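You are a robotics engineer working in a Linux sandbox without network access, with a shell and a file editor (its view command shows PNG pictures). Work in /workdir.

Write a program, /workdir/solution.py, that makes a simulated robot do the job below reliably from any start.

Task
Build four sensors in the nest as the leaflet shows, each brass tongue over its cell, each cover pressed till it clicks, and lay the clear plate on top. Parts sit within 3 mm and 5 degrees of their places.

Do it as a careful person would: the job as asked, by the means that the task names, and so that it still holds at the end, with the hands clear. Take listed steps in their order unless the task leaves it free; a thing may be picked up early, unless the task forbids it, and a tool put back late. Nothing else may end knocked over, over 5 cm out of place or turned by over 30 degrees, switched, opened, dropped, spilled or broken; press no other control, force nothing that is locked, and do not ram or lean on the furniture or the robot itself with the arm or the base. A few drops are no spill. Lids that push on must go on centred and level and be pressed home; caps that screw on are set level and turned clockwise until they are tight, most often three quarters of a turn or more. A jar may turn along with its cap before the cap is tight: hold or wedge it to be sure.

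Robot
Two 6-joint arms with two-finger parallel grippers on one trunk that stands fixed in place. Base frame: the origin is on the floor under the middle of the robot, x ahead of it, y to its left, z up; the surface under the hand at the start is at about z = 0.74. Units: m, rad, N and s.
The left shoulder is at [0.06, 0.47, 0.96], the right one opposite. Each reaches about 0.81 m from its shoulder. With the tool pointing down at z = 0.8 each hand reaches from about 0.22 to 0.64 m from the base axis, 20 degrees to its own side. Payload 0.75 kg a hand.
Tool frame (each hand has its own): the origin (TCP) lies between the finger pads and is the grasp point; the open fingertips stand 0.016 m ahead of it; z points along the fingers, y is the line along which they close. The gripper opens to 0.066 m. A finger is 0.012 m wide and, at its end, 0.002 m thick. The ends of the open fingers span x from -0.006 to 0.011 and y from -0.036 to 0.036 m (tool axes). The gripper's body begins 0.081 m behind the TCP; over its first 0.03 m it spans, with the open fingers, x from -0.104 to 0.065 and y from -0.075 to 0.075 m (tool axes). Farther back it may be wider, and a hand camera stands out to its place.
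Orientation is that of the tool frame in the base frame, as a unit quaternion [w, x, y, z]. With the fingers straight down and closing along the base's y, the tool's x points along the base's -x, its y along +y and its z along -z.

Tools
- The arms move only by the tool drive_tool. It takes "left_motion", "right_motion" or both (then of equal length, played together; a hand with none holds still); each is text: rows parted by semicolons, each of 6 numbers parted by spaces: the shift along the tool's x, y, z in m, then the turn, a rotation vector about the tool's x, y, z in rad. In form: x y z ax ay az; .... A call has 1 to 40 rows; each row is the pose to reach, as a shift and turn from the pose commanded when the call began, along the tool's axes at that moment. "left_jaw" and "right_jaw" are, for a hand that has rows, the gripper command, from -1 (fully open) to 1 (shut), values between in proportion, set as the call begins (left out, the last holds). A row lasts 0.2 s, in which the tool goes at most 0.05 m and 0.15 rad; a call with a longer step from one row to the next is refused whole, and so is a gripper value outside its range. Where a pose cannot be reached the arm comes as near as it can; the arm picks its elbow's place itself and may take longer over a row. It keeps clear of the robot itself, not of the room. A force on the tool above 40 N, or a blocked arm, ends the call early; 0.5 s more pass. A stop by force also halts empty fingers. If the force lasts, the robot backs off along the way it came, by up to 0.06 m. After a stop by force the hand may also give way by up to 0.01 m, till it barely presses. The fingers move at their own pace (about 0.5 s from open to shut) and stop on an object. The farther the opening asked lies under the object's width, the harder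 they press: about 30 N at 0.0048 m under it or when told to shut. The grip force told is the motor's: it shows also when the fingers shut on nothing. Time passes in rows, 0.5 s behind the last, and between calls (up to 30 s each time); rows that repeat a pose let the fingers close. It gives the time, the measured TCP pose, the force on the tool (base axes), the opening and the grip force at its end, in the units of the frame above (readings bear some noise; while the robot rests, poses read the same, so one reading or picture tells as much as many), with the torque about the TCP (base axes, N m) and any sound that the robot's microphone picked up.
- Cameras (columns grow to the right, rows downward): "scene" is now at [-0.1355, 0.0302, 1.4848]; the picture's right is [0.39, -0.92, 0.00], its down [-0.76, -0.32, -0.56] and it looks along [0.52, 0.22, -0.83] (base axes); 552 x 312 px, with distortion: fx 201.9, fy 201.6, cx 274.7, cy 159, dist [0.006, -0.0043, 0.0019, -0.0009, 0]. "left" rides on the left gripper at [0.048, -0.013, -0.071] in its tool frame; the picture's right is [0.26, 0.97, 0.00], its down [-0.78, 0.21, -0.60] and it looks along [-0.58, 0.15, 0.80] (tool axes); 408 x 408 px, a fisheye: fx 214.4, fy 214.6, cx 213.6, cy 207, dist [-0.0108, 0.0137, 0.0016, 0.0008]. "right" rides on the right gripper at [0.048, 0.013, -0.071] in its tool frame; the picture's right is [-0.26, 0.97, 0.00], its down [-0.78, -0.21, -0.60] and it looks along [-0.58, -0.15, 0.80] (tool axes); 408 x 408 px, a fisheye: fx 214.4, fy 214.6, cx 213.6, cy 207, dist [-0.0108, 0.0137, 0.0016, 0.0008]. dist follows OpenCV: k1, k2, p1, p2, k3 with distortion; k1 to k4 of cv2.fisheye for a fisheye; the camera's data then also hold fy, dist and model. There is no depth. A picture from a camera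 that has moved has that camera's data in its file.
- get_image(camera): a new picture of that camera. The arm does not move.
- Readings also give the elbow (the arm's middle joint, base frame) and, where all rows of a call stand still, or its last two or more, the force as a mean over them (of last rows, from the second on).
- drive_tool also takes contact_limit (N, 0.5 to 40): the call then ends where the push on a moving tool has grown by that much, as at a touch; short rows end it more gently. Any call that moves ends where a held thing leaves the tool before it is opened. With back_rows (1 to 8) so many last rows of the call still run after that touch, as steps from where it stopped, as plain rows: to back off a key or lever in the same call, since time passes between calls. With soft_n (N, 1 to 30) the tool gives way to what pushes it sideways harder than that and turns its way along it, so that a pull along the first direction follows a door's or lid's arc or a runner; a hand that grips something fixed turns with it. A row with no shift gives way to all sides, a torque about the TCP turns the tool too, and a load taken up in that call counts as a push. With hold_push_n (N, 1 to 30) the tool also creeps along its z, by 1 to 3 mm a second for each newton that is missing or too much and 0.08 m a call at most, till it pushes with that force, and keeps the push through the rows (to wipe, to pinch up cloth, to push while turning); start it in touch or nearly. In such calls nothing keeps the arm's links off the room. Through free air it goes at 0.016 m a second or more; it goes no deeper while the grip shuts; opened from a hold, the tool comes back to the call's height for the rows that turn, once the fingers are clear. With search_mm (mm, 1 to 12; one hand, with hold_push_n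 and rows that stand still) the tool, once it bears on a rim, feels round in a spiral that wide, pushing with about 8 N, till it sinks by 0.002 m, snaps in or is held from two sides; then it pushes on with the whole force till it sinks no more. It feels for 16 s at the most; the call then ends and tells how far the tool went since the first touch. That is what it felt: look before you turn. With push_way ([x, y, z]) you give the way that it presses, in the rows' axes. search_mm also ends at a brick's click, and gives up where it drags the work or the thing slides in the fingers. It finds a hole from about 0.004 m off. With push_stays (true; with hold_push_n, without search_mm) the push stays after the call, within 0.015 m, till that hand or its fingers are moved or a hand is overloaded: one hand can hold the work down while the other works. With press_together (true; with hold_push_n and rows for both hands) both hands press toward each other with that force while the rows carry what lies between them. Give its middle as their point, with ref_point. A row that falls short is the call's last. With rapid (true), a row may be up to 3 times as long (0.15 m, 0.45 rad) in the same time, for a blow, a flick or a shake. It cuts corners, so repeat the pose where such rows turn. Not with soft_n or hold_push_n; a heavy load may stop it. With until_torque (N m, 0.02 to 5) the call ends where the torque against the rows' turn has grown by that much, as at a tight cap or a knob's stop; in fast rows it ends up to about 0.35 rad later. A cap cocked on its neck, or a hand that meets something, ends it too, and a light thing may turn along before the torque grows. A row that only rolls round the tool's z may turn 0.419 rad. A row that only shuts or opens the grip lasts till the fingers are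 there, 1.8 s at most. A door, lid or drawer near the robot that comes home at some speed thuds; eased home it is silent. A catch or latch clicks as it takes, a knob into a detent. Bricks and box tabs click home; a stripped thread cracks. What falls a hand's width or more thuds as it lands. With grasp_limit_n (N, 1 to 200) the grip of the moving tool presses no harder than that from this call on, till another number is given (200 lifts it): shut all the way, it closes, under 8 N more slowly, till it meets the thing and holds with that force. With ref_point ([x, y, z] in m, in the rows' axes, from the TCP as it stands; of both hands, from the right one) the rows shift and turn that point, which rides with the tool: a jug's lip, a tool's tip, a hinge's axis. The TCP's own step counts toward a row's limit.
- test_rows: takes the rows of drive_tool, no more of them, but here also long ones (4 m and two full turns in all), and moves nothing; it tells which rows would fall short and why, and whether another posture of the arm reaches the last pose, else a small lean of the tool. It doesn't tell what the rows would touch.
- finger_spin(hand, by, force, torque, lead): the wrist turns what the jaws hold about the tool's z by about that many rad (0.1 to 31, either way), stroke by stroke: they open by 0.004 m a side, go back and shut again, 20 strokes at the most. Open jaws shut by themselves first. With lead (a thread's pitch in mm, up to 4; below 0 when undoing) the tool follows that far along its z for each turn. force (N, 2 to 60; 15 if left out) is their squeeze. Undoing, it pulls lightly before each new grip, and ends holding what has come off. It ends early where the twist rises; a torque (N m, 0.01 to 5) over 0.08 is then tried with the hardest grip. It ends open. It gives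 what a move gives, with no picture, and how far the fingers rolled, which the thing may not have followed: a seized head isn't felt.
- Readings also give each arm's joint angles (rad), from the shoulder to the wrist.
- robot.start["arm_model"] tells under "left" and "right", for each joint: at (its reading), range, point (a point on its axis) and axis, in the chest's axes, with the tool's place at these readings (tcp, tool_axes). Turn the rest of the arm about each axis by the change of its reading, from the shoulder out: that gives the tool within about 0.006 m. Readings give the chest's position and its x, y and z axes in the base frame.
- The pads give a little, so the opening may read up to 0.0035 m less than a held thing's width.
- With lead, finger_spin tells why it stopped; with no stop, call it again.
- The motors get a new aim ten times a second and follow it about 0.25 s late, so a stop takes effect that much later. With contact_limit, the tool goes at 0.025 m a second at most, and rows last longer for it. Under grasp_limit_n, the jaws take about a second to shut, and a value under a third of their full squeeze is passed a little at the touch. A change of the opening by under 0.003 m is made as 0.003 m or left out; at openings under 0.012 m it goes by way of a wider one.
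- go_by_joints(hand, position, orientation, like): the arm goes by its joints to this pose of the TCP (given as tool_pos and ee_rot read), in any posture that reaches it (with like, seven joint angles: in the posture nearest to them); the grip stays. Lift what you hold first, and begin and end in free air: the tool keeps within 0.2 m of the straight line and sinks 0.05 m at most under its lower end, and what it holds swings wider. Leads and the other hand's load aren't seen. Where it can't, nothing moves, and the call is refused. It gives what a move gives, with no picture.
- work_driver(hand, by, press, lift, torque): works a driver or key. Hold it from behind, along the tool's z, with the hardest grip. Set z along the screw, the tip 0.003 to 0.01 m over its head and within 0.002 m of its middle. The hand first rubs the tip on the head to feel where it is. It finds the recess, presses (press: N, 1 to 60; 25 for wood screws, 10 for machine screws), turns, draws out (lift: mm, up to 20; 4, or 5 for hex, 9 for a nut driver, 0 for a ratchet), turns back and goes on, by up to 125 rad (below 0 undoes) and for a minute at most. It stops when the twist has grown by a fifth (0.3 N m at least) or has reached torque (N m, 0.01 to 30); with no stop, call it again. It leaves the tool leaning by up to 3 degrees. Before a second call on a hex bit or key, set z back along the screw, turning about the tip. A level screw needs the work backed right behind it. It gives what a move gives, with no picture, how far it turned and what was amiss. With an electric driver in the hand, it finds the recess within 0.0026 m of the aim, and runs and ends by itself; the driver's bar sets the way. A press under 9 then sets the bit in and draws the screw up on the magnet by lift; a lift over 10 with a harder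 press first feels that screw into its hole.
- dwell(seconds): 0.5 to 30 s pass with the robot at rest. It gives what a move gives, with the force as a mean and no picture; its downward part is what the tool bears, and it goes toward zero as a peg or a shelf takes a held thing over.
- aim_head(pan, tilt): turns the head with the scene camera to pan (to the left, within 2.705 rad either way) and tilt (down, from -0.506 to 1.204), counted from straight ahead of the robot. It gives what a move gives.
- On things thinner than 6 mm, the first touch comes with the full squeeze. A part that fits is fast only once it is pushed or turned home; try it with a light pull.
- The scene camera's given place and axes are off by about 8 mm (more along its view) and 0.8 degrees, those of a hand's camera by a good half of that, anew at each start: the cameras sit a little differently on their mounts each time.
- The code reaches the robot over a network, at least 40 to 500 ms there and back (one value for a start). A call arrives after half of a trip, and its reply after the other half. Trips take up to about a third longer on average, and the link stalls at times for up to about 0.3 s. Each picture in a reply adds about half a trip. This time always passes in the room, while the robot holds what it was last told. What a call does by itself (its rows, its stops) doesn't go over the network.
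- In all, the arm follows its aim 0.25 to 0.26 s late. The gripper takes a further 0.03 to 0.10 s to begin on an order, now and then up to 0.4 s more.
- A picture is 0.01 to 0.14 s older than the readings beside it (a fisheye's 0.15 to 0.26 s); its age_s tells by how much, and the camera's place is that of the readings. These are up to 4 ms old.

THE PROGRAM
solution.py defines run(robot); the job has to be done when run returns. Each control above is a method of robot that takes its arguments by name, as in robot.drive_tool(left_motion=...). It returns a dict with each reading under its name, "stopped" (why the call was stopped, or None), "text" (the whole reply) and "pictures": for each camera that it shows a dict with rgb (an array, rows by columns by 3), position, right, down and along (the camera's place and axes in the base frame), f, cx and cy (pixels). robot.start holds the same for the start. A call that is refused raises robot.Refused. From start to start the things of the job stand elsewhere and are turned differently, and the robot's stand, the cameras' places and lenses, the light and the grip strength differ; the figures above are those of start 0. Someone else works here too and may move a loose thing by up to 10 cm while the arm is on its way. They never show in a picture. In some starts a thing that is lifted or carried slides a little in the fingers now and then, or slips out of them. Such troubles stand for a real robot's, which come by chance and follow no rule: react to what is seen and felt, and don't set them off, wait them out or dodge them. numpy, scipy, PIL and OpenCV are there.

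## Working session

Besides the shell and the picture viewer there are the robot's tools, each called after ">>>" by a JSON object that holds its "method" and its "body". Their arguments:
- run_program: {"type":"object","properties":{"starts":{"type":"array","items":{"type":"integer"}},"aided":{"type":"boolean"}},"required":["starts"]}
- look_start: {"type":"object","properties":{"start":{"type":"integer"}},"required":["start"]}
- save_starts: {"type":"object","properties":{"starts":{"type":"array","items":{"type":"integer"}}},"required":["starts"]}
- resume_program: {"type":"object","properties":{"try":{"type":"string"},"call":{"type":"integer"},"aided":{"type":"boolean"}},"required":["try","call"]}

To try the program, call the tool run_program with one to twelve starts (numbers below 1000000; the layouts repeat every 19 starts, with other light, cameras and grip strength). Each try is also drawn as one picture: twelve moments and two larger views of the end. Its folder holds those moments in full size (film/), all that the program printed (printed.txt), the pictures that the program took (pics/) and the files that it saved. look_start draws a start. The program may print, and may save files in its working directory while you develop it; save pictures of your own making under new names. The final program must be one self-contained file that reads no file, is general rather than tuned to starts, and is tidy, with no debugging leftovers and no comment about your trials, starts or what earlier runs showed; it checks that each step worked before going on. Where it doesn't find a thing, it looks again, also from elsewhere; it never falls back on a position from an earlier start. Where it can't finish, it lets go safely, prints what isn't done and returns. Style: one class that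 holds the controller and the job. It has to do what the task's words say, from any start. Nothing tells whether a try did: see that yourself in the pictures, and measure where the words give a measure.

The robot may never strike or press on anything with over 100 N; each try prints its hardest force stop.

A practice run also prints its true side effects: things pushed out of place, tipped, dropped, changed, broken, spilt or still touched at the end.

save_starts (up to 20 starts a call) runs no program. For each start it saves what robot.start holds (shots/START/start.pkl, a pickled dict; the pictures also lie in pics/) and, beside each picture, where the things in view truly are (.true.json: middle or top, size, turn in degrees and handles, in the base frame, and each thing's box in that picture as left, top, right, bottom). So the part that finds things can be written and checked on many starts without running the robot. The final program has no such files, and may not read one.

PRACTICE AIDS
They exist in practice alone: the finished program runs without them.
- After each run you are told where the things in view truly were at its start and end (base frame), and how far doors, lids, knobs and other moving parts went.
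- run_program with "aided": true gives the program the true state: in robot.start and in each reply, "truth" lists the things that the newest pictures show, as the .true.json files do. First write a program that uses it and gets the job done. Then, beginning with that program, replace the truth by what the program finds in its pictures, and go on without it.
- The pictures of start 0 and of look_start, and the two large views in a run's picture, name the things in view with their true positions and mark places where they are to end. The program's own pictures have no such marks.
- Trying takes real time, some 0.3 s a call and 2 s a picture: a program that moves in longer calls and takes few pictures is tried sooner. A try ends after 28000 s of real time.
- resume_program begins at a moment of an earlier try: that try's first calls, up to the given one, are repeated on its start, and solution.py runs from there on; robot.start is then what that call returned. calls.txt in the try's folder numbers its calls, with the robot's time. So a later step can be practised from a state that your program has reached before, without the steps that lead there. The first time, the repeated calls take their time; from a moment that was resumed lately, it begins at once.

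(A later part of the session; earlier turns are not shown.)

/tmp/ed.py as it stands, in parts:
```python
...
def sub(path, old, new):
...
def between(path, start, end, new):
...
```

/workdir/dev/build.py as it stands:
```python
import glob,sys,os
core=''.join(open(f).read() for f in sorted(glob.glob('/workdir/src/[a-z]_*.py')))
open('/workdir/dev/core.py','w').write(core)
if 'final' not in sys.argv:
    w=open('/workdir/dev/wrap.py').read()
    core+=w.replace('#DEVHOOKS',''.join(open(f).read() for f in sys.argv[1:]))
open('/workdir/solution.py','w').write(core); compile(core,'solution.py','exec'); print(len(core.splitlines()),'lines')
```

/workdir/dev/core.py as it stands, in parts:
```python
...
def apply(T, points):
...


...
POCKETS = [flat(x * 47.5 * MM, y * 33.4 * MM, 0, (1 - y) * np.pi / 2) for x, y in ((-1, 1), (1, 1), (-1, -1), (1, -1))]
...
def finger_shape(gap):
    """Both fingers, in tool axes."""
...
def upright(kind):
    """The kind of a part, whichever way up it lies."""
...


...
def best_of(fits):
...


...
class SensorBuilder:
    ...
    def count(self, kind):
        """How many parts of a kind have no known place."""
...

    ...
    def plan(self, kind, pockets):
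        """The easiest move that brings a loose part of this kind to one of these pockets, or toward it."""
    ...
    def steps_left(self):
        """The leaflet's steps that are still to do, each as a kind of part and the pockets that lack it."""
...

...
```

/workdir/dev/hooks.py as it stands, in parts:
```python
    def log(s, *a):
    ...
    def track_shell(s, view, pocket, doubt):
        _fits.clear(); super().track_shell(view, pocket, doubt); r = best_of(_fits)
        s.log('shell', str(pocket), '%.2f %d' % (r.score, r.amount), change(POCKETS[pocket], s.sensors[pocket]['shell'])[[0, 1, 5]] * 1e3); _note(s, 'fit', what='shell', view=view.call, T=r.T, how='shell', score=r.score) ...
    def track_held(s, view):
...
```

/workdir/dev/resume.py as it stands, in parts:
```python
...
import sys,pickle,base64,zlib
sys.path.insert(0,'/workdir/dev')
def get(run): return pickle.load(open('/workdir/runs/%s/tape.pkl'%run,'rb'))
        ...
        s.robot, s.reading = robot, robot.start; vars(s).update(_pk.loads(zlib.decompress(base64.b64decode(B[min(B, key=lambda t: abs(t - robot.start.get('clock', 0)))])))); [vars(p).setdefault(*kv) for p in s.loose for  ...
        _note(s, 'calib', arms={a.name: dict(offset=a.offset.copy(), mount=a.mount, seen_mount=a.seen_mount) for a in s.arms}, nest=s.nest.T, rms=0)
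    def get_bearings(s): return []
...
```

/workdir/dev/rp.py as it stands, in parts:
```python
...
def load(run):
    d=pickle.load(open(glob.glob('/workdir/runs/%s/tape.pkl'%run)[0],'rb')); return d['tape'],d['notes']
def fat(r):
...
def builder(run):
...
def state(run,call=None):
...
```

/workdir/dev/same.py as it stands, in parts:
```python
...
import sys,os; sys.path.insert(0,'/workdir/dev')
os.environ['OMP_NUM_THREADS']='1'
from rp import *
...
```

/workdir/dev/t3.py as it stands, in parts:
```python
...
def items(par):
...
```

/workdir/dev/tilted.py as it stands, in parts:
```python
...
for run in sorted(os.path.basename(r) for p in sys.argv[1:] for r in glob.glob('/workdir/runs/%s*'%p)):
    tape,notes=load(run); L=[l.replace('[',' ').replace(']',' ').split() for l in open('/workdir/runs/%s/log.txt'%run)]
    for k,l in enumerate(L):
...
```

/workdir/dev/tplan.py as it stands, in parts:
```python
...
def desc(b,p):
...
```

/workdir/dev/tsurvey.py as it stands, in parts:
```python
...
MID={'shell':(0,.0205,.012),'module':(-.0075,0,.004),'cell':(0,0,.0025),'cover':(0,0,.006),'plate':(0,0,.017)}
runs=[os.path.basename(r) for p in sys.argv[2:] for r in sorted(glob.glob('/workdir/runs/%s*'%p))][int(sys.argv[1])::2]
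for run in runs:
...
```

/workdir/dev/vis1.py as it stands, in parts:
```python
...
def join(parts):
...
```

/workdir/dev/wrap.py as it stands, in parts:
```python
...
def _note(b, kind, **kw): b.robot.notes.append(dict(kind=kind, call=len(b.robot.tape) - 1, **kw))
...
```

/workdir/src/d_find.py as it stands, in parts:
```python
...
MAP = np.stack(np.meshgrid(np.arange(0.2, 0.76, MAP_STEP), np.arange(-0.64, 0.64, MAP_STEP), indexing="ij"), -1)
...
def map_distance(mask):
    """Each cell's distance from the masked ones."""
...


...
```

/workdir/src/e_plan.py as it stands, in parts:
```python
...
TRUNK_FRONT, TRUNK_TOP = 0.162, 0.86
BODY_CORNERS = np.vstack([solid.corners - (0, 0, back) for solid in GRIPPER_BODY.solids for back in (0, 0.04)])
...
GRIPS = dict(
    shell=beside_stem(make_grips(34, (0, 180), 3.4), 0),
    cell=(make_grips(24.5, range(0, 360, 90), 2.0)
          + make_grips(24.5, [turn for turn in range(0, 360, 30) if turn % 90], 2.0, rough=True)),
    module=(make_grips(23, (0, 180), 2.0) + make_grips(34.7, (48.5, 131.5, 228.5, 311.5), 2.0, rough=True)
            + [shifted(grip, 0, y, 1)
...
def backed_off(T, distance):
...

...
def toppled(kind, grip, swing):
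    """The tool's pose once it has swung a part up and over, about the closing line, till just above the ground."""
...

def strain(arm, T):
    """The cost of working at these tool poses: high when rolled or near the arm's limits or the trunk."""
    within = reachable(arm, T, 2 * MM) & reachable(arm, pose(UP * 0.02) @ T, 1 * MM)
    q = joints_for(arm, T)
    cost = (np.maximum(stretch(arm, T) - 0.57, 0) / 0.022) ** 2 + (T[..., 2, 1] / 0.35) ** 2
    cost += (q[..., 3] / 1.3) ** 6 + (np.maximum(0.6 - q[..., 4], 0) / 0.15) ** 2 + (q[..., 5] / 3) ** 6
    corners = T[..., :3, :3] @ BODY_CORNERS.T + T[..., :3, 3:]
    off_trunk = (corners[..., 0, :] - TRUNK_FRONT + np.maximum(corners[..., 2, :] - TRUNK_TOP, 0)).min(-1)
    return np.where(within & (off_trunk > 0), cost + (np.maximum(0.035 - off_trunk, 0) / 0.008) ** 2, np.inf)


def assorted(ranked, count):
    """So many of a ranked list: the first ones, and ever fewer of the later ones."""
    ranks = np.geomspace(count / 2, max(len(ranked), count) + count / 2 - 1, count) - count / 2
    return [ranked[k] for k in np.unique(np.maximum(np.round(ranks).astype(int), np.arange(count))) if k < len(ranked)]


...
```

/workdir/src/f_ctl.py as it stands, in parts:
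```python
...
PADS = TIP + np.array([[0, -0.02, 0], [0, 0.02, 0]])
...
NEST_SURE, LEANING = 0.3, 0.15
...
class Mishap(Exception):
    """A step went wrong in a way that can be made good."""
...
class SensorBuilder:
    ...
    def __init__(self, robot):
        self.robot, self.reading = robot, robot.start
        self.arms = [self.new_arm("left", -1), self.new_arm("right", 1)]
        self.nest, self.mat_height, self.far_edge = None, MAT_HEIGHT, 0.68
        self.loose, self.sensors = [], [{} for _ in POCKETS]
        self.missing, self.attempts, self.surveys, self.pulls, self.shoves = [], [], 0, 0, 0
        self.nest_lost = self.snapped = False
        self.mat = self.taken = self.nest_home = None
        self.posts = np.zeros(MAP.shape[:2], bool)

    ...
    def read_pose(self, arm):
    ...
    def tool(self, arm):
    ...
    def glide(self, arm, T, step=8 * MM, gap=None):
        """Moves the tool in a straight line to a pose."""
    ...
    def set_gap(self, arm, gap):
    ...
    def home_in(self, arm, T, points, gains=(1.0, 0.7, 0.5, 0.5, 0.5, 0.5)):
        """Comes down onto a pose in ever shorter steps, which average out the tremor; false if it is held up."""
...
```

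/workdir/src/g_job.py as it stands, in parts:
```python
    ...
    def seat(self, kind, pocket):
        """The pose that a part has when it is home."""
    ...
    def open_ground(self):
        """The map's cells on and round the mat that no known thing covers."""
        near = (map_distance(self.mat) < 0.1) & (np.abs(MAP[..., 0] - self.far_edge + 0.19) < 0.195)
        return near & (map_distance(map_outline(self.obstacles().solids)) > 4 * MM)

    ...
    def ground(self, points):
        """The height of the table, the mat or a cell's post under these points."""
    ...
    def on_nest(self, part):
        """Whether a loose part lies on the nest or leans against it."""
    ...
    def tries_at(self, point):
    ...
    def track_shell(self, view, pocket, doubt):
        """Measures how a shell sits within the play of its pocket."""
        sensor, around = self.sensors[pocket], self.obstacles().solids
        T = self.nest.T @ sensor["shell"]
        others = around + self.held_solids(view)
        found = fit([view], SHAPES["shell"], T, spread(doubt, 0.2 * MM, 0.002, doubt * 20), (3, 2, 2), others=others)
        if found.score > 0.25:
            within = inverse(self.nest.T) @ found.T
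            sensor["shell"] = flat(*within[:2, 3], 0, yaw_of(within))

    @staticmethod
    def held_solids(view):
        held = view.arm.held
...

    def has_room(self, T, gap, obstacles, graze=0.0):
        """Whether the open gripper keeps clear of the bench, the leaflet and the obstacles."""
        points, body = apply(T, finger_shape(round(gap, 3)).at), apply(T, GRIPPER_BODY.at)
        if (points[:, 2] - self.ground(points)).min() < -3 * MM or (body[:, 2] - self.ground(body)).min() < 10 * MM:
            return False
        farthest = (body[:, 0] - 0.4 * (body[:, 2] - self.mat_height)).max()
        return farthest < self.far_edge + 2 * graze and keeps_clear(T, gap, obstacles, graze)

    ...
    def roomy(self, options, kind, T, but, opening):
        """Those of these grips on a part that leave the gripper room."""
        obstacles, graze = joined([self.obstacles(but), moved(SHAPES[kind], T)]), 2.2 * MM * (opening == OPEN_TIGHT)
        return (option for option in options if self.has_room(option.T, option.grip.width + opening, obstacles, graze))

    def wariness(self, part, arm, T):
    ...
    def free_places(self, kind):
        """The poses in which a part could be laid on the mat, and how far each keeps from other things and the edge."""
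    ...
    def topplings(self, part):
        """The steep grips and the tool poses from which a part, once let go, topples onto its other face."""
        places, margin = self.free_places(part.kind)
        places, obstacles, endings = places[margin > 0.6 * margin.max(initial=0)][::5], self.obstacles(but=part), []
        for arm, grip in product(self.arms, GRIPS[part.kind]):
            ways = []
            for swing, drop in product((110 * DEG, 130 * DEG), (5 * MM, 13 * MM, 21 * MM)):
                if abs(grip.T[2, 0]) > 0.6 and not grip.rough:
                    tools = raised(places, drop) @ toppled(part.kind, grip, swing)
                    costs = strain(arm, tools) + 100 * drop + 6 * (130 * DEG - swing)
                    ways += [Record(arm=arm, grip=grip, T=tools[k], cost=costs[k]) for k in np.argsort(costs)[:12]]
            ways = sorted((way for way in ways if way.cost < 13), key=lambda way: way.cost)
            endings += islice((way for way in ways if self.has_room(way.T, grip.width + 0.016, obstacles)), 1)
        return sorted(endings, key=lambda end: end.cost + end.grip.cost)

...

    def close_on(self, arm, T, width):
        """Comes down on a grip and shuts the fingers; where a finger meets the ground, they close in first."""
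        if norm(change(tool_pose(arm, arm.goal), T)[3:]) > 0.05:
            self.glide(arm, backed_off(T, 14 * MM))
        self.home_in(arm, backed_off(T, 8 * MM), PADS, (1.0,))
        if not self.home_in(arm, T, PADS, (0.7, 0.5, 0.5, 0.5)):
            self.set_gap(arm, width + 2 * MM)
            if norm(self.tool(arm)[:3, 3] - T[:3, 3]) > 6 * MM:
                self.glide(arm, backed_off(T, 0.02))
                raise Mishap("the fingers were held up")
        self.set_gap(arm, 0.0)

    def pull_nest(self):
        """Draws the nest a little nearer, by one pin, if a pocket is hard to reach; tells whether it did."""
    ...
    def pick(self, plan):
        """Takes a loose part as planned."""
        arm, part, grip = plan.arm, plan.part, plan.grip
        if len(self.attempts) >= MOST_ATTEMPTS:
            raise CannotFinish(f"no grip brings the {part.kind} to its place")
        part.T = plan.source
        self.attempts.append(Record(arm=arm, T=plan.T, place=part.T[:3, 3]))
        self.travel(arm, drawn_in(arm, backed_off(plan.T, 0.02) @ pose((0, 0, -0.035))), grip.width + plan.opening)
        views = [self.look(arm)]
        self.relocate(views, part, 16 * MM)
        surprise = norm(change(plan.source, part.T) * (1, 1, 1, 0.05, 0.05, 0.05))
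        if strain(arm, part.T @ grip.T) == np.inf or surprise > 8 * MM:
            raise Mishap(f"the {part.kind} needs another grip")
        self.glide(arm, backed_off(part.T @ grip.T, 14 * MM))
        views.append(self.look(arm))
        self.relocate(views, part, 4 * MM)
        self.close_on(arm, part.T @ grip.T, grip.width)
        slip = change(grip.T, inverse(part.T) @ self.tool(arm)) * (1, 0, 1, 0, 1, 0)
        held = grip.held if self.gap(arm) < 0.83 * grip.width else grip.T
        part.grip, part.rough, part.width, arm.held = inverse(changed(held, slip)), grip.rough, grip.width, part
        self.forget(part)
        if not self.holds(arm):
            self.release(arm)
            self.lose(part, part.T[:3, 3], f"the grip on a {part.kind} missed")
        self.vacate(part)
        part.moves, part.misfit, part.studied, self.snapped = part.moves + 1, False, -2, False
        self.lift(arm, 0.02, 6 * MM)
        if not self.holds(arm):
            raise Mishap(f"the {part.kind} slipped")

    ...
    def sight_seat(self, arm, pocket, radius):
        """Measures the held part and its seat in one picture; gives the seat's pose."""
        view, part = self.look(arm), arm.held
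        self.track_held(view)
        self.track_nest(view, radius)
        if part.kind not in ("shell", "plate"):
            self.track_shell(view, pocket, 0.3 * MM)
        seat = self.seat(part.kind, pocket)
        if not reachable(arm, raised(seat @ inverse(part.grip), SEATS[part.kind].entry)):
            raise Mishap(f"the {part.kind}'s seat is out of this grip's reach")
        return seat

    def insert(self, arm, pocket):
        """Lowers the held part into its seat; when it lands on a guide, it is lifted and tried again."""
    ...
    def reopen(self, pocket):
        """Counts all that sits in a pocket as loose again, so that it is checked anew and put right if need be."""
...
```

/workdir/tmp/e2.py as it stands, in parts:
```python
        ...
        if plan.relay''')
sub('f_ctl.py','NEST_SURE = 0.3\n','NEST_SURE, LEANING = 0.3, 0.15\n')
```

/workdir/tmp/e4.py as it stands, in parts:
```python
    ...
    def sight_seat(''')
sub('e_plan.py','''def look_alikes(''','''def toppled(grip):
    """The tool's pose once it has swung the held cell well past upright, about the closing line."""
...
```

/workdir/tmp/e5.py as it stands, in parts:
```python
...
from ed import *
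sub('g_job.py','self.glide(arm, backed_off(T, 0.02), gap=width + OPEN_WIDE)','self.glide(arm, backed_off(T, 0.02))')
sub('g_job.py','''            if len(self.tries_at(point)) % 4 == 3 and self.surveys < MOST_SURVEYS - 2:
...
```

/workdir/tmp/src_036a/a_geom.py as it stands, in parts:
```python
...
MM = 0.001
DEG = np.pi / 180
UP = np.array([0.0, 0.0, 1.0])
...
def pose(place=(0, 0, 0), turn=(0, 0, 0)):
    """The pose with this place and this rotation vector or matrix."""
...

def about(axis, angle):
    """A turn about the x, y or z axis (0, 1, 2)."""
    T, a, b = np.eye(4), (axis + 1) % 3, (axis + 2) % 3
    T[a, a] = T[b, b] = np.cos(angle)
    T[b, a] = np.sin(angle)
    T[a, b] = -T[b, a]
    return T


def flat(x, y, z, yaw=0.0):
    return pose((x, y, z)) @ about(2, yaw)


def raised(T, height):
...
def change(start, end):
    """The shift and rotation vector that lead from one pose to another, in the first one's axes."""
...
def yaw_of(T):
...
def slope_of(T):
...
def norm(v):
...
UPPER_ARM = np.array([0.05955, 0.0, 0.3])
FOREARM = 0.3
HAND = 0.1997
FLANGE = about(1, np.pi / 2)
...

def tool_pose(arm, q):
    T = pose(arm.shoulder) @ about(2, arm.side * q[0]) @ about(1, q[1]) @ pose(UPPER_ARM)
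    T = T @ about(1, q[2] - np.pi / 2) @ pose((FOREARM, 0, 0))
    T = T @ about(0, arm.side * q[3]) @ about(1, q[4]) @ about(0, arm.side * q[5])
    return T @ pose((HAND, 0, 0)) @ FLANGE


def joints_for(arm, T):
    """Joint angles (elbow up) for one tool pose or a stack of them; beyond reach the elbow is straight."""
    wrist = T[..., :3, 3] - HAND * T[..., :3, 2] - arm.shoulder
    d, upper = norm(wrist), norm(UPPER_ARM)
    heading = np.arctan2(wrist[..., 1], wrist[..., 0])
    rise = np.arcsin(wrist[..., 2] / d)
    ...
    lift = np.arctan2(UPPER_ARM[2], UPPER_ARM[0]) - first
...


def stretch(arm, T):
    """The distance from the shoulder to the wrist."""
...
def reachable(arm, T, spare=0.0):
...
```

View /workdir/tmp/m.png

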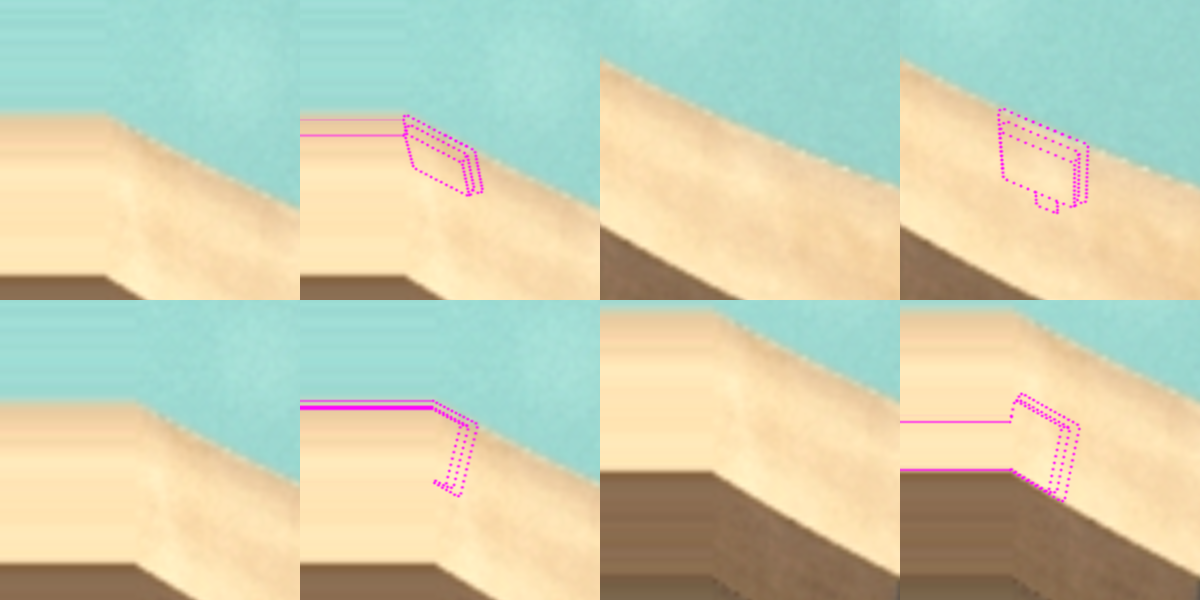

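```bash
cd /workdir; cat > tmp/e.py <<'EOF'
import sys; sys.path.insert(0,'/workdir/dev')
from ed import *
# topplings: all roomy places
between('g_job.py','''        places, margin = self.free_places(part.kind)
        places, obstacles, endings =''','''            ways = sorted((way for way in ways if way.cost''','''        places, margin = (values[::5] for values in self.free_places(part.kind))
        obstacles, endings = self.obstacles(but=part), []
        for arm, grip in product(self.arms, GRIPS[part.kind]):
            ways = []
            for swing, drop in product((110 * DEG, 130 * DEG), (5 * MM, 13 * MM, 21 * MM)):
                if abs(grip.T[2, 0]) > 0.6 and not grip.rough:
                    tools = raised(places, drop) @ toppled(part.kind, grip, swing)
                    costs = strain(arm, tools) + (0.03 / margin) ** 2 + 100 * drop + 6 * (130 * DEG - swing)
                    ways += [Record(arm=arm, grip=grip, T=tools[k], cost=costs[k]) for k in np.argsort(costs)[:12]]
''')
sub('g_job.py','''(map_distance(self.mat) < 0.1) & (np.abs(MAP[..., 0] - self.far_edge + 0.19) < 0.195)
''','''(map_distance(self.mat) < 0.07 + 0.03 * self.surveys) & (abs(MAP[..., 0] - self.far_edge + 0.19) < 0.195)
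''')
sub('g_job.py','''"""The map's cells on and round the mat that no known thing covers."""''','''"""The map's cells on the mat and round it, ever farther with each survey, that no known thing covers."""''')
# C
sub('g_job.py','''    def has_room(self, T, gap, obstacles, graze=0.0):''','''    def has_room(self, T, gap, obstacles, graze=0.0, dip=3 * MM):''')
sub('g_job.py','''.min() < -3 * MM or (body''','''.min() < -dip or (body''')
sub('g_job.py','''        """Those of these grips on a part that leave the gripper room."""
''','''        """Those of these grips on a part that leave the gripper room; by a leaning part, also over the ground."""
''')
sub('g_job.py','''        return (option for option in options if self.has_room(option.T, option.grip.width + opening, obstacles, graze))
''','''        dip = -0.3 * MM if slope_of(T) > LEANING and not graze else 3 * MM
        return (way for way in options if self.has_room(way.T, way.grip.width + opening, obstacles, graze, dip))
''')
between('g_job.py','    def close_on(self','        self.set_gap(arm, 0.0)\n\n    def pull_nest','''    def close_on(self, arm, T, width, leeway=6 * MM):
        """Comes down on a grip and shuts the fingers; where a finger meets the ground, they close in first."""
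        if norm(change(tool_pose(arm, arm.goal), T)[3:]) > 0.05:
            self.glide(arm, backed_off(T, 14 * MM))
        self.home_in(arm, backed_off(T, 8 * MM), PADS, (1.0,))
        if not self.home_in(arm, T, PADS, (0.7, 0.5, 0.5, 0.5)):
            self.set_gap(arm, width + 2 * MM)
            if norm(self.tool(arm)[:3, 3] - T[:3, 3]) > leeway:
                self.glide(arm, backed_off(T, 0.02))
                raise Mishap("the fingers were held up")
            self.glide(arm, backed_off(T, -1 * MM))
''')
sub('g_job.py','''        self.close_on(arm, part.T @ grip.T, grip.width)
''','''        skittish = part.kind == "module" and not self.on_nest(part)
        leeway = min(1.5 + len(self.tries_at(part.T[:3, 3])), 6) if skittish else 6
        self.disturbed |= {k for k in range(len(POCKETS)) if norm((self.seat("shell", k) - part.T)[:3, 3]) < 0.05}
        self.close_on(arm, part.T @ grip.T, grip.width, leeway * MM)
''')
# E
sub('g_job.py','''        """Measures how a shell sits within the play of its pocket."""''','''        """Measures how a shell sits within the play of its pocket; tells whether it was seen there."""''')
sub('g_job.py','''            sensor["shell"] = flat(*within[:2, 3], 0, yaw_of(within))

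    @staticmethod''','''            sensor["shell"] = flat(*within[:2, 3], 0, yaw_of(within))
        return found.score > 0.25

    @staticmethod''')
sub('g_job.py','''        if part.kind not in ("shell", "plate"):
            self.track_shell(view, pocket, 0.3 * MM)
''','''        disturbed, self.disturbed = pocket in self.disturbed, self.disturbed - {pocket}
        if part.kind not in ("shell", "plate") and not self.track_shell(view, pocket, 0.3 * MM) and disturbed:
            self.reopen(pocket)
            raise Mishap("a shell may have been dislodged")
''')
sub('f_ctl.py','''self.loose, self.sensors = [], [{} for _ in POCKETS]''','''self.loose, self.sensors, self.disturbed = [], [{} for _ in POCKETS], set()''')
# D
between('a_geom.py','def about(axis, angle):','def flat(','''def about(axis, angle):
    """A turn, or a stack of turns, about the x, y or z axis (0, 1, 2)."""
    T, a, b = np.zeros(np.shape(angle) + (4, 4)), (axis + 1) % 3, (axis + 2) % 3
    T[..., axis, axis] = T[..., 3, 3] = 1
    T[..., a, a] = T[..., b, b] = np.cos(angle)
    T[..., b, a] = np.sin(angle)
    T[..., a, b] = -T[..., b, a]
    return T


''')
between('a_geom.py','def tool_pose(arm, q):','def joints_for(','''def tool_pose(arm, q):
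    T = pose(arm.shoulder) @ about(2, arm.side * q[..., 0]) @ about(1, q[..., 1]) @ pose(UPPER_ARM)
    T = T @ about(1, q[..., 2] - np.pi / 2) @ pose((FOREARM, 0, 0))
    T = T @ about(0, arm.side * q[..., 3]) @ about(1, q[..., 4]) @ about(0, arm.side * q[..., 5])
    return T @ pose((HAND, 0, 0)) @ FLANGE


''')
between('e_plan.py','def strain(arm, T):','def assorted(','''def off_trunk(T):
    """How far the gripper's body keeps from the trunk at these tool poses."""
    corners = T[..., ::2, :3] @ BODY_CORNERS.T + T[..., ::2, 3:]
    return (corners[..., 0, :] - TRUNK_FRONT + np.maximum(corners[..., 1, :] - TRUNK_TOP, 0)).min(-1)


def strain(arm, T):
    """The cost of working at these tool poses: high when rolled or near the arm's limits or the trunk."""
    q, room = joints_for(arm, T), off_trunk(T)
    within = reachable(arm, T, 2 * MM) & reachable(arm, pose(UP * 0.02) @ T, 1 * MM)
    within &= (room > 0) & (off_trunk(tool_pose(arm, q - arm.offset)) > 7 * MM)
    cost = (np.maximum(stretch(arm, T) - 0.57, 0) / 0.022) ** 2 + (T[..., 2, 1] / 0.35) ** 2
    cost += (q[..., 3] / 1.3) ** 6 + (np.maximum(0.6 - q[..., 4], 0) / 0.15) ** 2 + (q[..., 5] / 3) ** 6
    return np.where(within, cost + (np.maximum(0.035 - room, 0) / 0.008) ** 2, np.inf)


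''')
EOF
python3 tmp/e.py
python3 - <<'EOF'
p='/workdir/dev/hooks.py'; s=open(p).read()
s=s.replace("_fits.clear(); super().track_shell(view, pocket, doubt); r = best_of(_fits)","_fits.clear(); ok = super().track_shell(view, pocket, doubt); r = best_of(_fits)").replace("how='shell', score=r.score); return r","how='shell', score=r.score); return ok")
open(p,'w').write(s)
p='/workdir/dev/resume.py'; s=open(p).read()
s=s.replace("        _note(s, 'calib'","        vars(s).setdefault('disturbed', set()); [vars(a).setdefault('gains', (1, 1, 1)) for a in s.arms]\n        _note(s, 'calib'")
open(p,'w').write(s)
EOF
python3 dev/build.py dev/hooks.py; python3 dev/lint.py; cat dev/tplan.py; grep -n "PLAN\|MISHAP\|HELDUP" runs/035_start99/log.txt | cut -c1-150 | sed -n 5,40p
```

```text
2166 lines
unused globals ['run']
unknown self. set() unused methods set() unused attrs set()
long lines []
"""python3 dev/tplan.py RUN:CALL ... : replan from a saved state"""
import sys; sys.path.insert(0,'/workdir/dev')
from rp import *
def desc(b,p):
    if not p: return 'NONE'
    s='%s p%d %s %s%s%s turn %d lean %d cost %.1f at %s'%(p.part.kind,p.pocket,p.arm.name,'relay ' if p.relay is not None else '','rough '*p.grip.rough,'narrow '*(p.opening<.007)+'tight '*(p.opening<.004),yaw_of(p.grip.T@inverse(DOWN))/DEG,np.arcsin(p.grip.T[2,0])/DEG,p.cost,np.round(p.part.T[:3,3]*1e3))
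    return s+(' -> %s %d'%(np.round(p.relay[:2,3]*1e3),yaw_of(p.relay)/DEG) if p.relay is not None else '')+' minx %.3f'%apply(p.T,GRIPPER_BODY.at)[:,0].min()
if __name__=='__main__':
  for a in sys.argv[1:]:
    run,c=a.split(':'); b=state(run,int(c)); t0=time.time(); p=b.plan(*b.steps_left()[0]); print(a,desc(b,p),'%.1fs'%(time.time()-t0),'hard %.1f'%hardship(b.arms,[b.nest.T],.002)[0])
74: 136 PLAN shell 1 right relay   lean -24 cost 18.5 [292.3 -65.4 745.2] slope 26
77: 147 PLAN shell 1 right relay   lean -29 cost 16.2 [292.9 -64.9 745.3] slope 25
78: 149 MISHAP right hand out of reach, approached as far as the arm can gaps [66.0 44.0]
80: 151 PLAN shell 1 right relay   lean -29 cost 17.4 [292.9 -64.9 745.3] slope 25
83: 159 PLAN shell 1 right relay   lean -29 cost 18.1 [293.0 -65.1 745.2] slope 25
84: 161 MISHAP right hand out of reach, approached as far as the arm can gaps [66.0 44.0]
86: 163 PLAN shell 1 right relay   lean -19 cost 18.7 [293.0 -65.1 745.2] slope 25
89: 171 PLAN shell 1 right relay   lean -19 cost 18.5 [293.1 -64.9 745.4] slope 25
91: 175 MISHAP right hand out of reach, approached as far as the arm can gaps [66.0 44.0]
93: 177 PLAN shell 1 right relay   lean 0 cost 16.7 [294.1 -64.2 747.8] slope 25
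96: 185 PLAN shell 1 right relay   lean -29 cost 19.0 [292.8 -65.1 745.6] slope 25
97: 187 MISHAP right hand out of reach, approached as far as the arm can gaps [66.0 44.0]
99: 189 PLAN shell 1 left    lean 25 cost 19.3 [292.8 -65.1 745.6] slope 25
102: 197 PLAN shell 1 left    lean 25 cost 19.5 [293.0 -65.0 745.6] slope 25
118: 224 PLAN cell 0 right relay   lean -9 cost 5.1 [ 438.6 -204.8  757.1] slope 0
124: 244 PLAN cell 0 left    lean -14 cost 0.3 [339.0 -68.8 749.4] slope 0
144: 274 PLAN module 0 right relay   lean -19 cost 5.6 [ 619.5 -179.1  746.8] slope 0
150: 296 PLAN module 0 left    lean -19 cost 0.6 [338.9 -69.5 749.4] slope 0
170: 326 PLAN cover 0 right relay   lean -4 cost 6.0 [ 513.9 -177.1  747.0] slope 0
176: 347 PLAN cover 0 left    lean -14 cost 0.6 [339.0 -88.5 749.4] slope 0
198: 389 PLAN cell 3 right    lean 0 cost 0.1 [ 438.6 -146.5  757.6] slope 0
218: 417 PLAN cell 2 right    lean -24 cost 0.6 [ 438.5 -263.1  756.3] slope 0
238: 445 PLAN cell 1 right    lean -29 cost 0.7 [ 438.0 -320.5  755.9] slope 0
283: 508 PLAN module 3 right    lean -9 cost 0.3 [ 359.7 -279.0  748.3] slope 0
317: 554 MISHAP the module does not sit right gaps [ 0.0 65.7]
318: 554 PLAN module 2 left    lean 5 cost 0.4 [434.2  -2.2 774.9] slope 8
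338: 583 PLAN module 1 right    lean -19 cost 0.3 [ 310.7 -274.0  749.3] slope 0
358: 611 PLAN module 3 right relay rough narrow lean -34 cost 9.0 [595.3 -34.6 748.4] slope 0
364: 624 MISHAP stopped in row 27 (right hand): the held thing left the tool gaps [65.7  0.0]
368: 634 PLAN module 3 right    lean -9 cost 0.3 [ 543.5 -254.7  746.7] slope 0
392: 666 MISHAP the module does not sit right gaps [65.7 65.7]
393: 666 PLAN module 3 right    lean -14 cost 0.8 [431.0  -3.0 777.7] slope 2
432: 725 MISHAP the module does not sit right gaps [65.7 65.7]
433: 725 PLAN module 3 left    lean -14 cost 1.1 [430.7  -2.2 777.8] slope 2
467: 772 MISHAP the module does not sit right gaps [65.7 65.7]
468: 772 PLAN module 3 right    lean -24 cost 1.5 [429.3  -2.2 777.8] slope 3
```

```bash
cd /workdir; cat > dev/tplans.py <<'EOF'
"""replans all states whose logged plan was on a leaning part or costly"""
import sys,os; sys.path.insert(0,'/workdir/dev')
os.environ['OMP_NUM_THREADS']='1'
from tplan import *
runs=[os.path.basename(r) for p in sys.argv[2:] for r in sorted(glob.glob('/workdir/runs/%s*'%p))][int(sys.argv[1])::2]
for run in runs:
    D=pickle.load(open('/workdir/runs/%s/tape.pkl'%run,'rb')); b=builder(run); g=[a.gains for a in b.arms]; seen=set()
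    for l in open('/workdir/runs/%s/log.txt'%run):
        w=l.split()
        if w[1]=='PLAN' and (int(w[-1])>=9 or float(w[w.index('cost')+1])>10) and int(w[0]) in D['states']:
            key=(w[2],len(pickle.loads(D['states'][int(w[0])])['attempts']))
            vars(b).update(pickle.loads(D['states'][int(w[0])])); b.disturbed=set()
            if key in seen and False: continue
            seen.add(key); p=b.plan(*b.steps_left()[0])
            if p and slope_of(p.part.T)>LEANING and p.part.studied<len(b.attempts): continue
            cl=''
            if p: pts=apply(p.T,finger_shape(round(p.grip.width+p.opening,3)).at); cl='clear %.1f'%((pts[:,2]-b.ground(pts)).min()*1e3)
            print(run[4:],w[0],' '.join(w[4:w.index('cost')+2]),'s'+w[-1],'=>',desc(b,p).split(' at ')[0],cl,flush=True)
EOF
sed -i "s/s='%s p%d %s/s='%s p%s %s/" dev/tplan.py
(python3 dev/tplans.py 0 034 035 > tmp/o0 2>&1 &  python3 dev/tplans.py 1 034 035 > tmp/o1 2>&1; wait); cat tmp/o0 tmp/o1 | cut -c1-150
```

```text
start79 478 left relay rough lean -29 cost 8.3 s29 => module p1 right relay rough  turn -90 lean 4 cost 9.6 clear 2.9
start79 536 right relay lean -9 cost 7.2 s27 => module p3 right relay narrow tight  turn 0 lean 9 cost 7.2 clear -1.0
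start79 698 right relay rough lean -24 cost 10.5 s0 => cover p3 right relay rough  turn 148 lean 24 cost 10.5 clear 0.9
start82 180 left lean -29 cost 2.1 s20 => shell p2 left  turn 180 lean 29 cost 2.1 clear 1.1
start91 167 right relay narrow-tight lean 35 cost 13.8 s0 => NONE 
start102 141 left lean -14 cost 0.7 s18 => shell p1 left  turn 0 lean 14 cost 0.7 clear 4.8
start98 473 right relay rough lean -4 cost 9.2 s35 => module p2 right relay rough  turn -90 lean 4 cost 9.2 clear 2.4
start98 542 left relay lean -34 cost 5.1 s42 => module p2 left relay  turn 180 lean 34 cost 5.1 clear 1.3
start78 440 right relay lean -29 cost 7.4 s38 => module p2 right relay rough  turn -131 lean 4 cost 8.2 clear 3.8
start84 511 right lean -14 cost 2.6 s42 => module p1 right relay rough  turn -131 lean 34 cost 9.4 clear -1.2
start84 606 right relay rough lean -4 cost 9.5 s31 => module p2 right relay rough  turn -90 lean 9 cost 9.5 clear 0.6
start84 702 right lean -14 cost 1.8 s24 => cover p1 right relay rough  turn 160 lean 24 cost 8.4 clear -0.2
start84 796 right relay lean -4 cost 7.4 s29 => cover p2 right narrow tight  turn 180 lean 24 cost 2.9 clear -1.8
start89 147 left relay lean -9 cost 5.8 s16 => shell p0 left relay  turn 0 lean 9 cost 5.8 clear 7.4
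start94 150 left relay lean -4 cost 7.4 s23 => shell p1 left relay  turn 0 lean 4 cost 7.4 clear 2.7
start104 169 left relay lean -4 cost 6.7 s23 => shell p3 left relay  turn 0 lean 4 cost 6.9 clear 3.7
start107 612 left relay rough lean -34 cost 10.3 s1 => cover p3 left relay rough  turn 32 lean 34 cost 10.3 clear -0.8
start111 548 right relay rough lean -4 cost 8.8 s41 => module p2 right relay rough  turn -90 lean 4 cost 8.8 clear 1.9
start96 518 right relay lean -44 cost 7.9 s53 => module p1 right relay  turn 180 lean 44 cost 7.9 clear 6.8
start96 668 right relay lean -9 cost 8.3 s29 => cover p1 right relay narrow  turn 0 lean 9 cost 8.3 clear 0.6
start99 112 left lean -9 cost 0.7 s15 => shell p3 left  turn 0 lean 9 cost 0.7 clear 5.8
start99 147 right relay lean -29 cost 16.2 s25 => shell p1 right relay narrow  turn 180 lean 29 cost 16.2 clear 0.5
start99 159 right relay lean -29 cost 18.1 s25 => shell p1 right relay narrow  turn 180 lean 29 cost 18.1 clear 0.3
start99 171 right relay lean -19 cost 18.5 s25 => shell p1 right relay narrow  turn 180 lean 29 cost 18.8 clear 0.6
start99 185 right relay lean -29 cost 19.0 s25 => shell p1 right relay narrow  turn 180 lean 29 cost 19.0 clear 0.8
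start99 197 left lean 25 cost 19.5 s25 => shell p1 right relay narrow  turn 180 lean 29 cost 21.0 clear 0.7
start99 925 right narrow lean -24 cost 2.7 s28 => cover p2 right narrow tight  turn 180 lean 24 cost 2.7 clear -2.4
```

```bash
cd /workdir; cat > tmp/e.py <<'EOF'
import sys; sys.path.insert(0,'/workdir/dev')
from ed import *
between('e_plan.py','def strain(arm, T):','def assorted(','''def strain(arm, T):
    """The cost of working at these tool poses: high when rolled or near the arm's limits or the trunk."""
    q, room = joints_for(arm, T), off_trunk(T)
    within = reachable(arm, T, 2 * MM) & reachable(arm, pose(UP * 0.02) @ T, 1 * MM) & (room > 0)
    cost = (np.maximum(stretch(arm, T) - 0.57, 0) / 0.022) ** 2 + (T[..., 2, 1] / 0.35) ** 2
    cost += (q[..., 3] / 1.3) ** 6 + (np.maximum(0.6 - q[..., 4], 0) / 0.15) ** 2 + (q[..., 5] / 3) ** 6
    room_as_read = off_trunk(tool_pose(arm, q - arm.offset))
    cost += (np.maximum(0.035 - room, 0) / 0.008) ** 2 + np.maximum(0.009 - room_as_read, 0) / MM
    return np.where(within, cost, np.inf)


''')
sub('g_job.py','''        """Those of these grips on a part that leave the gripper room; by a leaning part, also over the ground."""
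''','''        """Those of these grips on a part that leave the gripper room; a leaning module must not even be brushed."""
''')
sub('g_job.py','''-0.3 * MM if slope_of(T) > LEANING and not graze else 3 * MM''','''-0.3 * MM if upright(kind) == "module" and slope_of(T) > LEANING and not graze else 3 * MM''')
sub('g_job.py','''        """Those of these grips on a part that leave the gripper room; a leaning module must not even be brushed."""
''','''        """Those of these grips that leave the gripper room; by a leaning module, it keeps strictly off the ground."""
''')
EOF
python3 tmp/e.py; python3 dev/build.py dev/hooks.py;  python3 dev/lint.py; python3 dev/tplan.py 034_start91:167 035_start99:147 035_start99:159 035_start99:171 035_start99:185 035_start99:197 035_start98:464; python3 dev/resume.py 035_start102; echo; python3 dev/resume.py 026_start60; echo;  python3 dev/resume.py 035_start98; grep -n "PLAN\|MISHAP\|SEEK" runs/035_start98/log.txt | awk '$2>440 && $2<500' | cut -c1-150; grep -n "PLAN\|MISHAP\|SEEK" runs/026_start60/log.txt | awk '$2>640 && $2<730' | cut -c1-150
```

```text
2167 lines
unused globals ['run']
unknown self. set() unused methods set() unused attrs set()
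long lines []
034_start91:167 shell p2 right relay narrow tight  turn 180 lean -35 cost 13.8 at [380. 140. 749.] -> [ 360. -270.] 100 minx 0.260 6.1s hard 0.8
035_start99:147 shell p1 right relay  turn 180 lean 29 cost 16.7 at [293. -65. 745.] -> [ 370. -160.] 119 minx 0.176 1.5s hard 0.8
035_start99:159 shell p1 right relay  turn 180 lean 29 cost 18.7 at [293. -65. 745.] -> [ 370. -160.] 119 minx 0.176 1.5s hard 0.8
035_start99:171 shell p1 right relay  turn 180 lean 29 cost 19.2 at [293. -65. 745.] -> [ 370. -160.] 119 minx 0.176 1.5s hard 0.8
035_start99:185 shell p1 right relay  turn 180 lean 29 cost 19.6 at [293. -65. 746.] -> [ 370. -160.] 119 minx 0.176 1.4s hard 0.8
035_start99:197 shell p1 right relay  turn 180 lean 29 cost 21.9 at [293. -65. 746.] -> [ 370. -160.] 119 minx 0.175 1.4s hard 0.8
035_start98:464 module p2 right relay rough  turn 48 lean 9 cost 8.4 at [ 468. -366.  745.] -> [330. -50.] 100 minx 0.396 3.1s hard 0.8
53 0 | 75 0 | 103 1 | 132 2 | 141 2 | 165 3 | 214 3 | 270 3 | 318 3 | 366 3 | 422 3 | 
63 0 | 85 0 | 112 1 | 139 2 | 164 3 | 192 4 | 215 4 | 255 5 | 298 5 | 302 5 | 378 5 | 410 6 | 448 7 | 478 8 | 511 9 | 568 10 | 590 10 | 617 11 | 650 12 | 653 12 | 658 12 | 722 12 | 761 12 | 799 12 | 837 12 | 884 12 | 
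53 0 | 80 1 | 105 2 | 131 3 | 158 4 | 181 4 | 223 5 | 231 5 | 253 5 | 284 6 | 324 7 | 364 8 | 405 9 | 433 10 | 464 11 | 473 11 | 497 11 | 506 11 | 524 11 | 542 11 | 562 11 | 596 12 | 642 12 | 689 12 | 735 12 | 773 12 | 820 12 | 264: 464 PLAN module 3 right    lean -9 cost 3.6 [ 468.2 -365.6  744.6] slope 40
265: 464 SEEK module [ 468.2 -365.6  744.6]
267: 473 PLAN module 2 right relay rough  lean -4 cost 9.2 [ 471.8 -370.0  742.0] slope 35
272: 488 MISHAP the grip on a module missed gaps [ 0.0 66.1]
273: 488 SEEK module [ 470.8 -369.8  743.3]
274: 497 PLAN module 2 left relay rough narrow lean -29 cost 7.9 [288.8  99.9 736.8] slope 29
275: 497 SEEK module [288.8  99.9 736.8]
391: 650 PLAN module 2 right relay rough  lean -14 cost 8.4 [ 467.2 -366.2  741.3] slope 41
393: 653 MISHAP the module needs another grip gaps [ 0.0 44.8]
394: 653 PLAN module 2 right    lean -34 cost 4.5 [ 467.9 -370.8  744.1] slope 41
396: 658 MISHAP the module needs another grip gaps [ 0.0 32.9]
397: 658 PLAN module 2 right relay   lean -9 cost 6.9 [ 469.6 -372.3  745.4] slope 23
402: 673 MISHAP the grip on a module missed gaps [ 0.0 65.9]
408: 713 SEEK module [ 471.4 -367.8  742.8]
```

```bash
cd /workdir; cat > tmp/t.py <<'EOF'
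import sys; sys.path.insert(0,'/workdir/dev')
from rp import *
b=builder('035_start99')
for k in list(range(147,150))+list(range(159,162))+list(range(171,176))+list(range(185,188)):
    n,kw,r=b.tape[k]
    if 'right_tool_pos' not in r: continue
    b.reading=r; T=b.read_pose(b.arms[1]); C=apply(T,BODY_CORNERS); i=(C[:,0]-TRUNK_FRONT+np.maximum(C[:,2]-TRUNK_TOP,0)).argmin()
    print(k,n,len(kw.get('right_motion','').split(';')),T[:3,3],'z',T[:3,2],'read %.1f true %.1f'%(off_trunk(T)*1e3,off_trunk(b.tool(b.arms[1]))*1e3),C[i],BODY_CORNERS[i]*1e3,[ (a,v) for a,v in r.items() if 'reach' in a])
EOF
python3 tmp/t.py
```

```text
148 drive_tool 25 [ 0.2599 -0.0146  0.8486] z [ 0.3159 -0.4881 -0.8136] read 29.3 true 33.4 [0.1823 0.061  0.869 ] [-38.  68. -78.] []
149 drive_tool 4 [ 0.2605 -0.0147  0.8099] z [ 0.3237 -0.4844 -0.8128] read 5.0 true 8.5 [ 0.163  -0.0097  0.8641] [ 42.  68. -78.] [('right hand out of reach, approached as far as the arm can', "row 3 (row 3: the arm would meet the robot's body; short by 0.004 m and 0.0 rad)")]
160 drive_tool 25 [ 0.2605 -0.015   0.8492] z [ 0.3218 -0.4834 -0.8141] read 30.1 true 34.2 [0.1826 0.0603 0.8695] [-38.  68. -78.] []
161 drive_tool 4 [ 0.2604 -0.0157  0.8101] z [ 0.3243 -0.4901 -0.8091] read 4.6 true 8.0 [ 0.1627 -0.01    0.8639] [ 42.  68. -78.] [('right hand out of reach, approached as far as the arm can', "row 3 (row 3: the arm would meet the robot's body; short by 0.006 m and 0.0 rad)")]
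172 drive_tool 19 [ 0.2586 -0.0219  0.8496] z [ 0.3596 -0.3286 -0.8733] read 33.4 true 36.8 [0.1754 0.0438 0.88  ] [-38.  68. -78.] []
173 drive_tool 4 [ 0.2578 -0.0211  0.8086] z [ 0.3563 -0.3312 -0.8737] read -0.6 true 3.0 [ 0.1599 -0.0305  0.8615] [ 42.  68. -78.] []
175 drive_tool 6 [ 0.2579 -0.0216  0.8053] z [ 0.3591 -0.3264 -0.8744] read -2.0 true 2.9 [ 0.16   -0.0318  0.8581] [ 42.  68. -78.] [('right hand out of reach, approached as far as the arm can', "row 2 (row 2: the arm would meet the robot's body; short by 0.011 m and 0.0 rad)")]
186 drive_tool 25 [ 0.2605 -0.0147  0.8477] z [ 0.3177 -0.4885 -0.8127] read 28.8 true 33.0 [0.183  0.061  0.8678] [-38.  68. -78.] []
187 drive_tool 4 [ 0.2613 -0.0145  0.8104] z [ 0.3222 -0.4878 -0.8113] read 6.2 true 9.6 [ 0.1637 -0.009   0.8645] [ 42.  68. -78.] [('right hand out of reach, approached as far as the arm can', "row 3 (row 3: the arm would meet the robot's body; short by 0.004 m and 0.0 rad)")]
```

```bash
cd /workdir; sed -i 's/np.maximum(0.009 - room_as_read, 0)/np.maximum(0.016 - room_as_read, 0)/' src/e_plan.py; python3 dev/resume.py 035_start102:75 035_start98:464 026_start60:722;  python3 dev/build.py dev/hooks.py dev/x_resume.py; python3 dev/tplan.py 034_start91:167 035_start99:147; sed -n 64,78p runs/035_start102/calls.txt | cut -c1-80;  sed -n 462,466p runs/035_start98/calls.txt | cut -c1-80; sed -n 719,724p runs/026_start60/calls.txt | cut -c1-80
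```

```text
035_start102:75 get_image None
035_start98:464 get_image None
026_start60:722 get_image None
2175 lines
034_start91:167 shell p2 right relay narrow tight  turn 180 lean -35 cost 13.8 at [380. 140. 749.] -> [ 360. -270.] 100 minx 0.260 5.3s hard 0.8
035_start99:147 shell p1 left relay rough  turn 160 lean 14 cost 22.1 at [293. -65. 745.] -> [430. 280.] 100 minx 0.174 1.3s hard 0.8
64 189.0 s drive_tool
65 193.2 s drive_tool
66 195.4 s drive_tool
67 196.3 s go_by_joints
68 201.8 s drive_tool
69 201.9 s get_image
70 206.3 s drive_tool
71 206.5 s get_image
72 211.1 s drive_tool
73 211.2 s get_image
74 215.6 s drive_tool
75 215.8 s get_image
76 248.5 s drive_tool
77 249.7 s drive_tool
78 249.9 s get_image
462 910.1 s drive_tool
463 918.2 s drive_tool
464 918.4 s get_image
465 928.6 s drive_tool
466 933.5 s drive_tool
719 1391.1 s drive_tool
720 1391.2 s get_image
721 1395.5 s drive_tool
722 1395.5 s get_image
723 1399.9 s drive_tool
724 1405.3 s drive_tool
```

```bash
cd /workdir; cat > dev/x_lack.py <<'EOF'
    def seek_missing(s):
        if not hasattr(s, 'primed'):
            s.primed = True; t = s.robot.start.get('clock', 0)
            if abs(t - 215.6) < 1: s.missing.append(('shell', np.array([.444, .107, .8])))
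            if abs(t - 1395.5) < 1: s.missing.append(('module', np.array([.471, -.368, .8])))
        super().seek_missing()
    def steps_left(s):
        L = super().steps_left(); n = sum(len(x) for x in s.sensors)
        s.n0 = getattr(s, 'n0', n)
        return L if (n <= s.n0 or s.count(L[0][0]) or any(p.overturned for p in s.loose)) and len(s.robot.tape) < 420 else []
EOF
python3 - <<'EOF'
import sys; sys.path.insert(0,'/workdir/dev')
from rp import *
a=state('026_start60',722); b=state('035_start102',75)
print(set(vars(b))-set(vars(a)), set(vars(b.loose[0]))-set(vars(a.loose[0])), set(vars(b.arms[0]))-set(vars(a.arms[0])), a.attempts[-1].__dict__.keys(), a.posts.sum(), a.surveys,[p.kind for p in a.loose])
EOF
python3 dev/build.py dev/hooks.py dev/x_resume.py dev/x_lack.py
```

```text
set() set() set() dict_keys(['arm', 'T', 'place']) 420 2 ['plate', 'cover', 'cover', 'cover']
2185 lines
```

>>> {"method": "resume_program", "body": {"try": "035_start102", "call": 74, "aided": true}}

```text
start 102: the program ran to its end; ended at 1559 s after 446 calls; force stops 0; side effects: none; picture: runs/039_start102/film.png
truly, at the start (base frame, m): sensor nest middle [0.445, 0.029, 0.779], turned 14.0 degrees; sensor shell middle [0.364, 0.247, 0.763], turned -95.0 degrees; button cell middle [0.44, -0.132, 0.761], turned -91.0 degrees; radio module middle [0.291, -0.162, 0.749], turned -88.0 degrees; sensor shell middle [0.344, 0.349, 0.763], turned 99.0 degrees; button cell middle [0.439, -0.19, 0.761], turned -91.0 degrees; radio module middle [0.317, -0.226, 0.755], turned 112.0 degrees; sensor shell middle [0.467, 0.313, 0.763], turned -66.0 degrees; button cell middle [0.439, -0.248, 0.761], turned -91.0 degrees; radio module middle [0.39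, -0.336, 0.755], turned 93.0 degrees; sensor shell middle [0.474, 0.454, 0.76], turned 63.0 degrees; button cell middle [0.438, -0.306, 0.761], turned -91.0 degrees; radio module middle [0.298, -0.292, 0.755], turned -49.0 degrees; weight plate middle [0.579, 0.312, 0.776], turned -91.0 degrees; snap cover middle [0.51, -0.13, 0.757], turned 24.0 degrees; snap cover middle [0.514, -0.273, 0.757], turned -91.0 degrees
truly, at the end (base frame, m): sensor nest middle [0.446, 0.029, 0.779], turned 14.0 degrees; sensor shell middle [0.388, 0.069, 0.777], turned 14.0 degrees; button cell middle [0.44, -0.132, 0.761], turned -90.0 degrees; radio module middle [0.291, -0.162, 0.749], turned -91.0 degrees; sensor shell middle [0.478, 0.092, 0.777], turned 14.0 degrees; button cell middle [0.439, -0.19, 0.761], turned -91.0 degrees; radio module middle [0.317, -0.226, 0.755], turned 112.0 degrees; sensor shell middle [0.413, 0.177, 0.758], turned 150.0 degrees; button cell middle [0.439, -0.248, 0.761], turned -91.0 degrees; radio module middle [0.39, -0.336, 0.755], turned 93.0 degrees; sensor shell middle [0.413, -0.034, 0.777], turned -166.0 degrees; button cell middle [0.438, -0.306, 0.761], turned -91.0 degrees; radio module middle [0.298, -0.292, 0.755], turned -49.0 degrees; weight plate middle [0.579, 0.312, 0.776], turned -91.0 degrees; snap cover middle [0.488, 0.296, 0.757], turned 91.0 degrees; snap cover middle [0.514, -0.273, 0.757], turned -91.0 degrees
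Setback: a upturned shell is not where it was.
Four sensors are built and the plate lies on top.
real 929 s cpu 572
```

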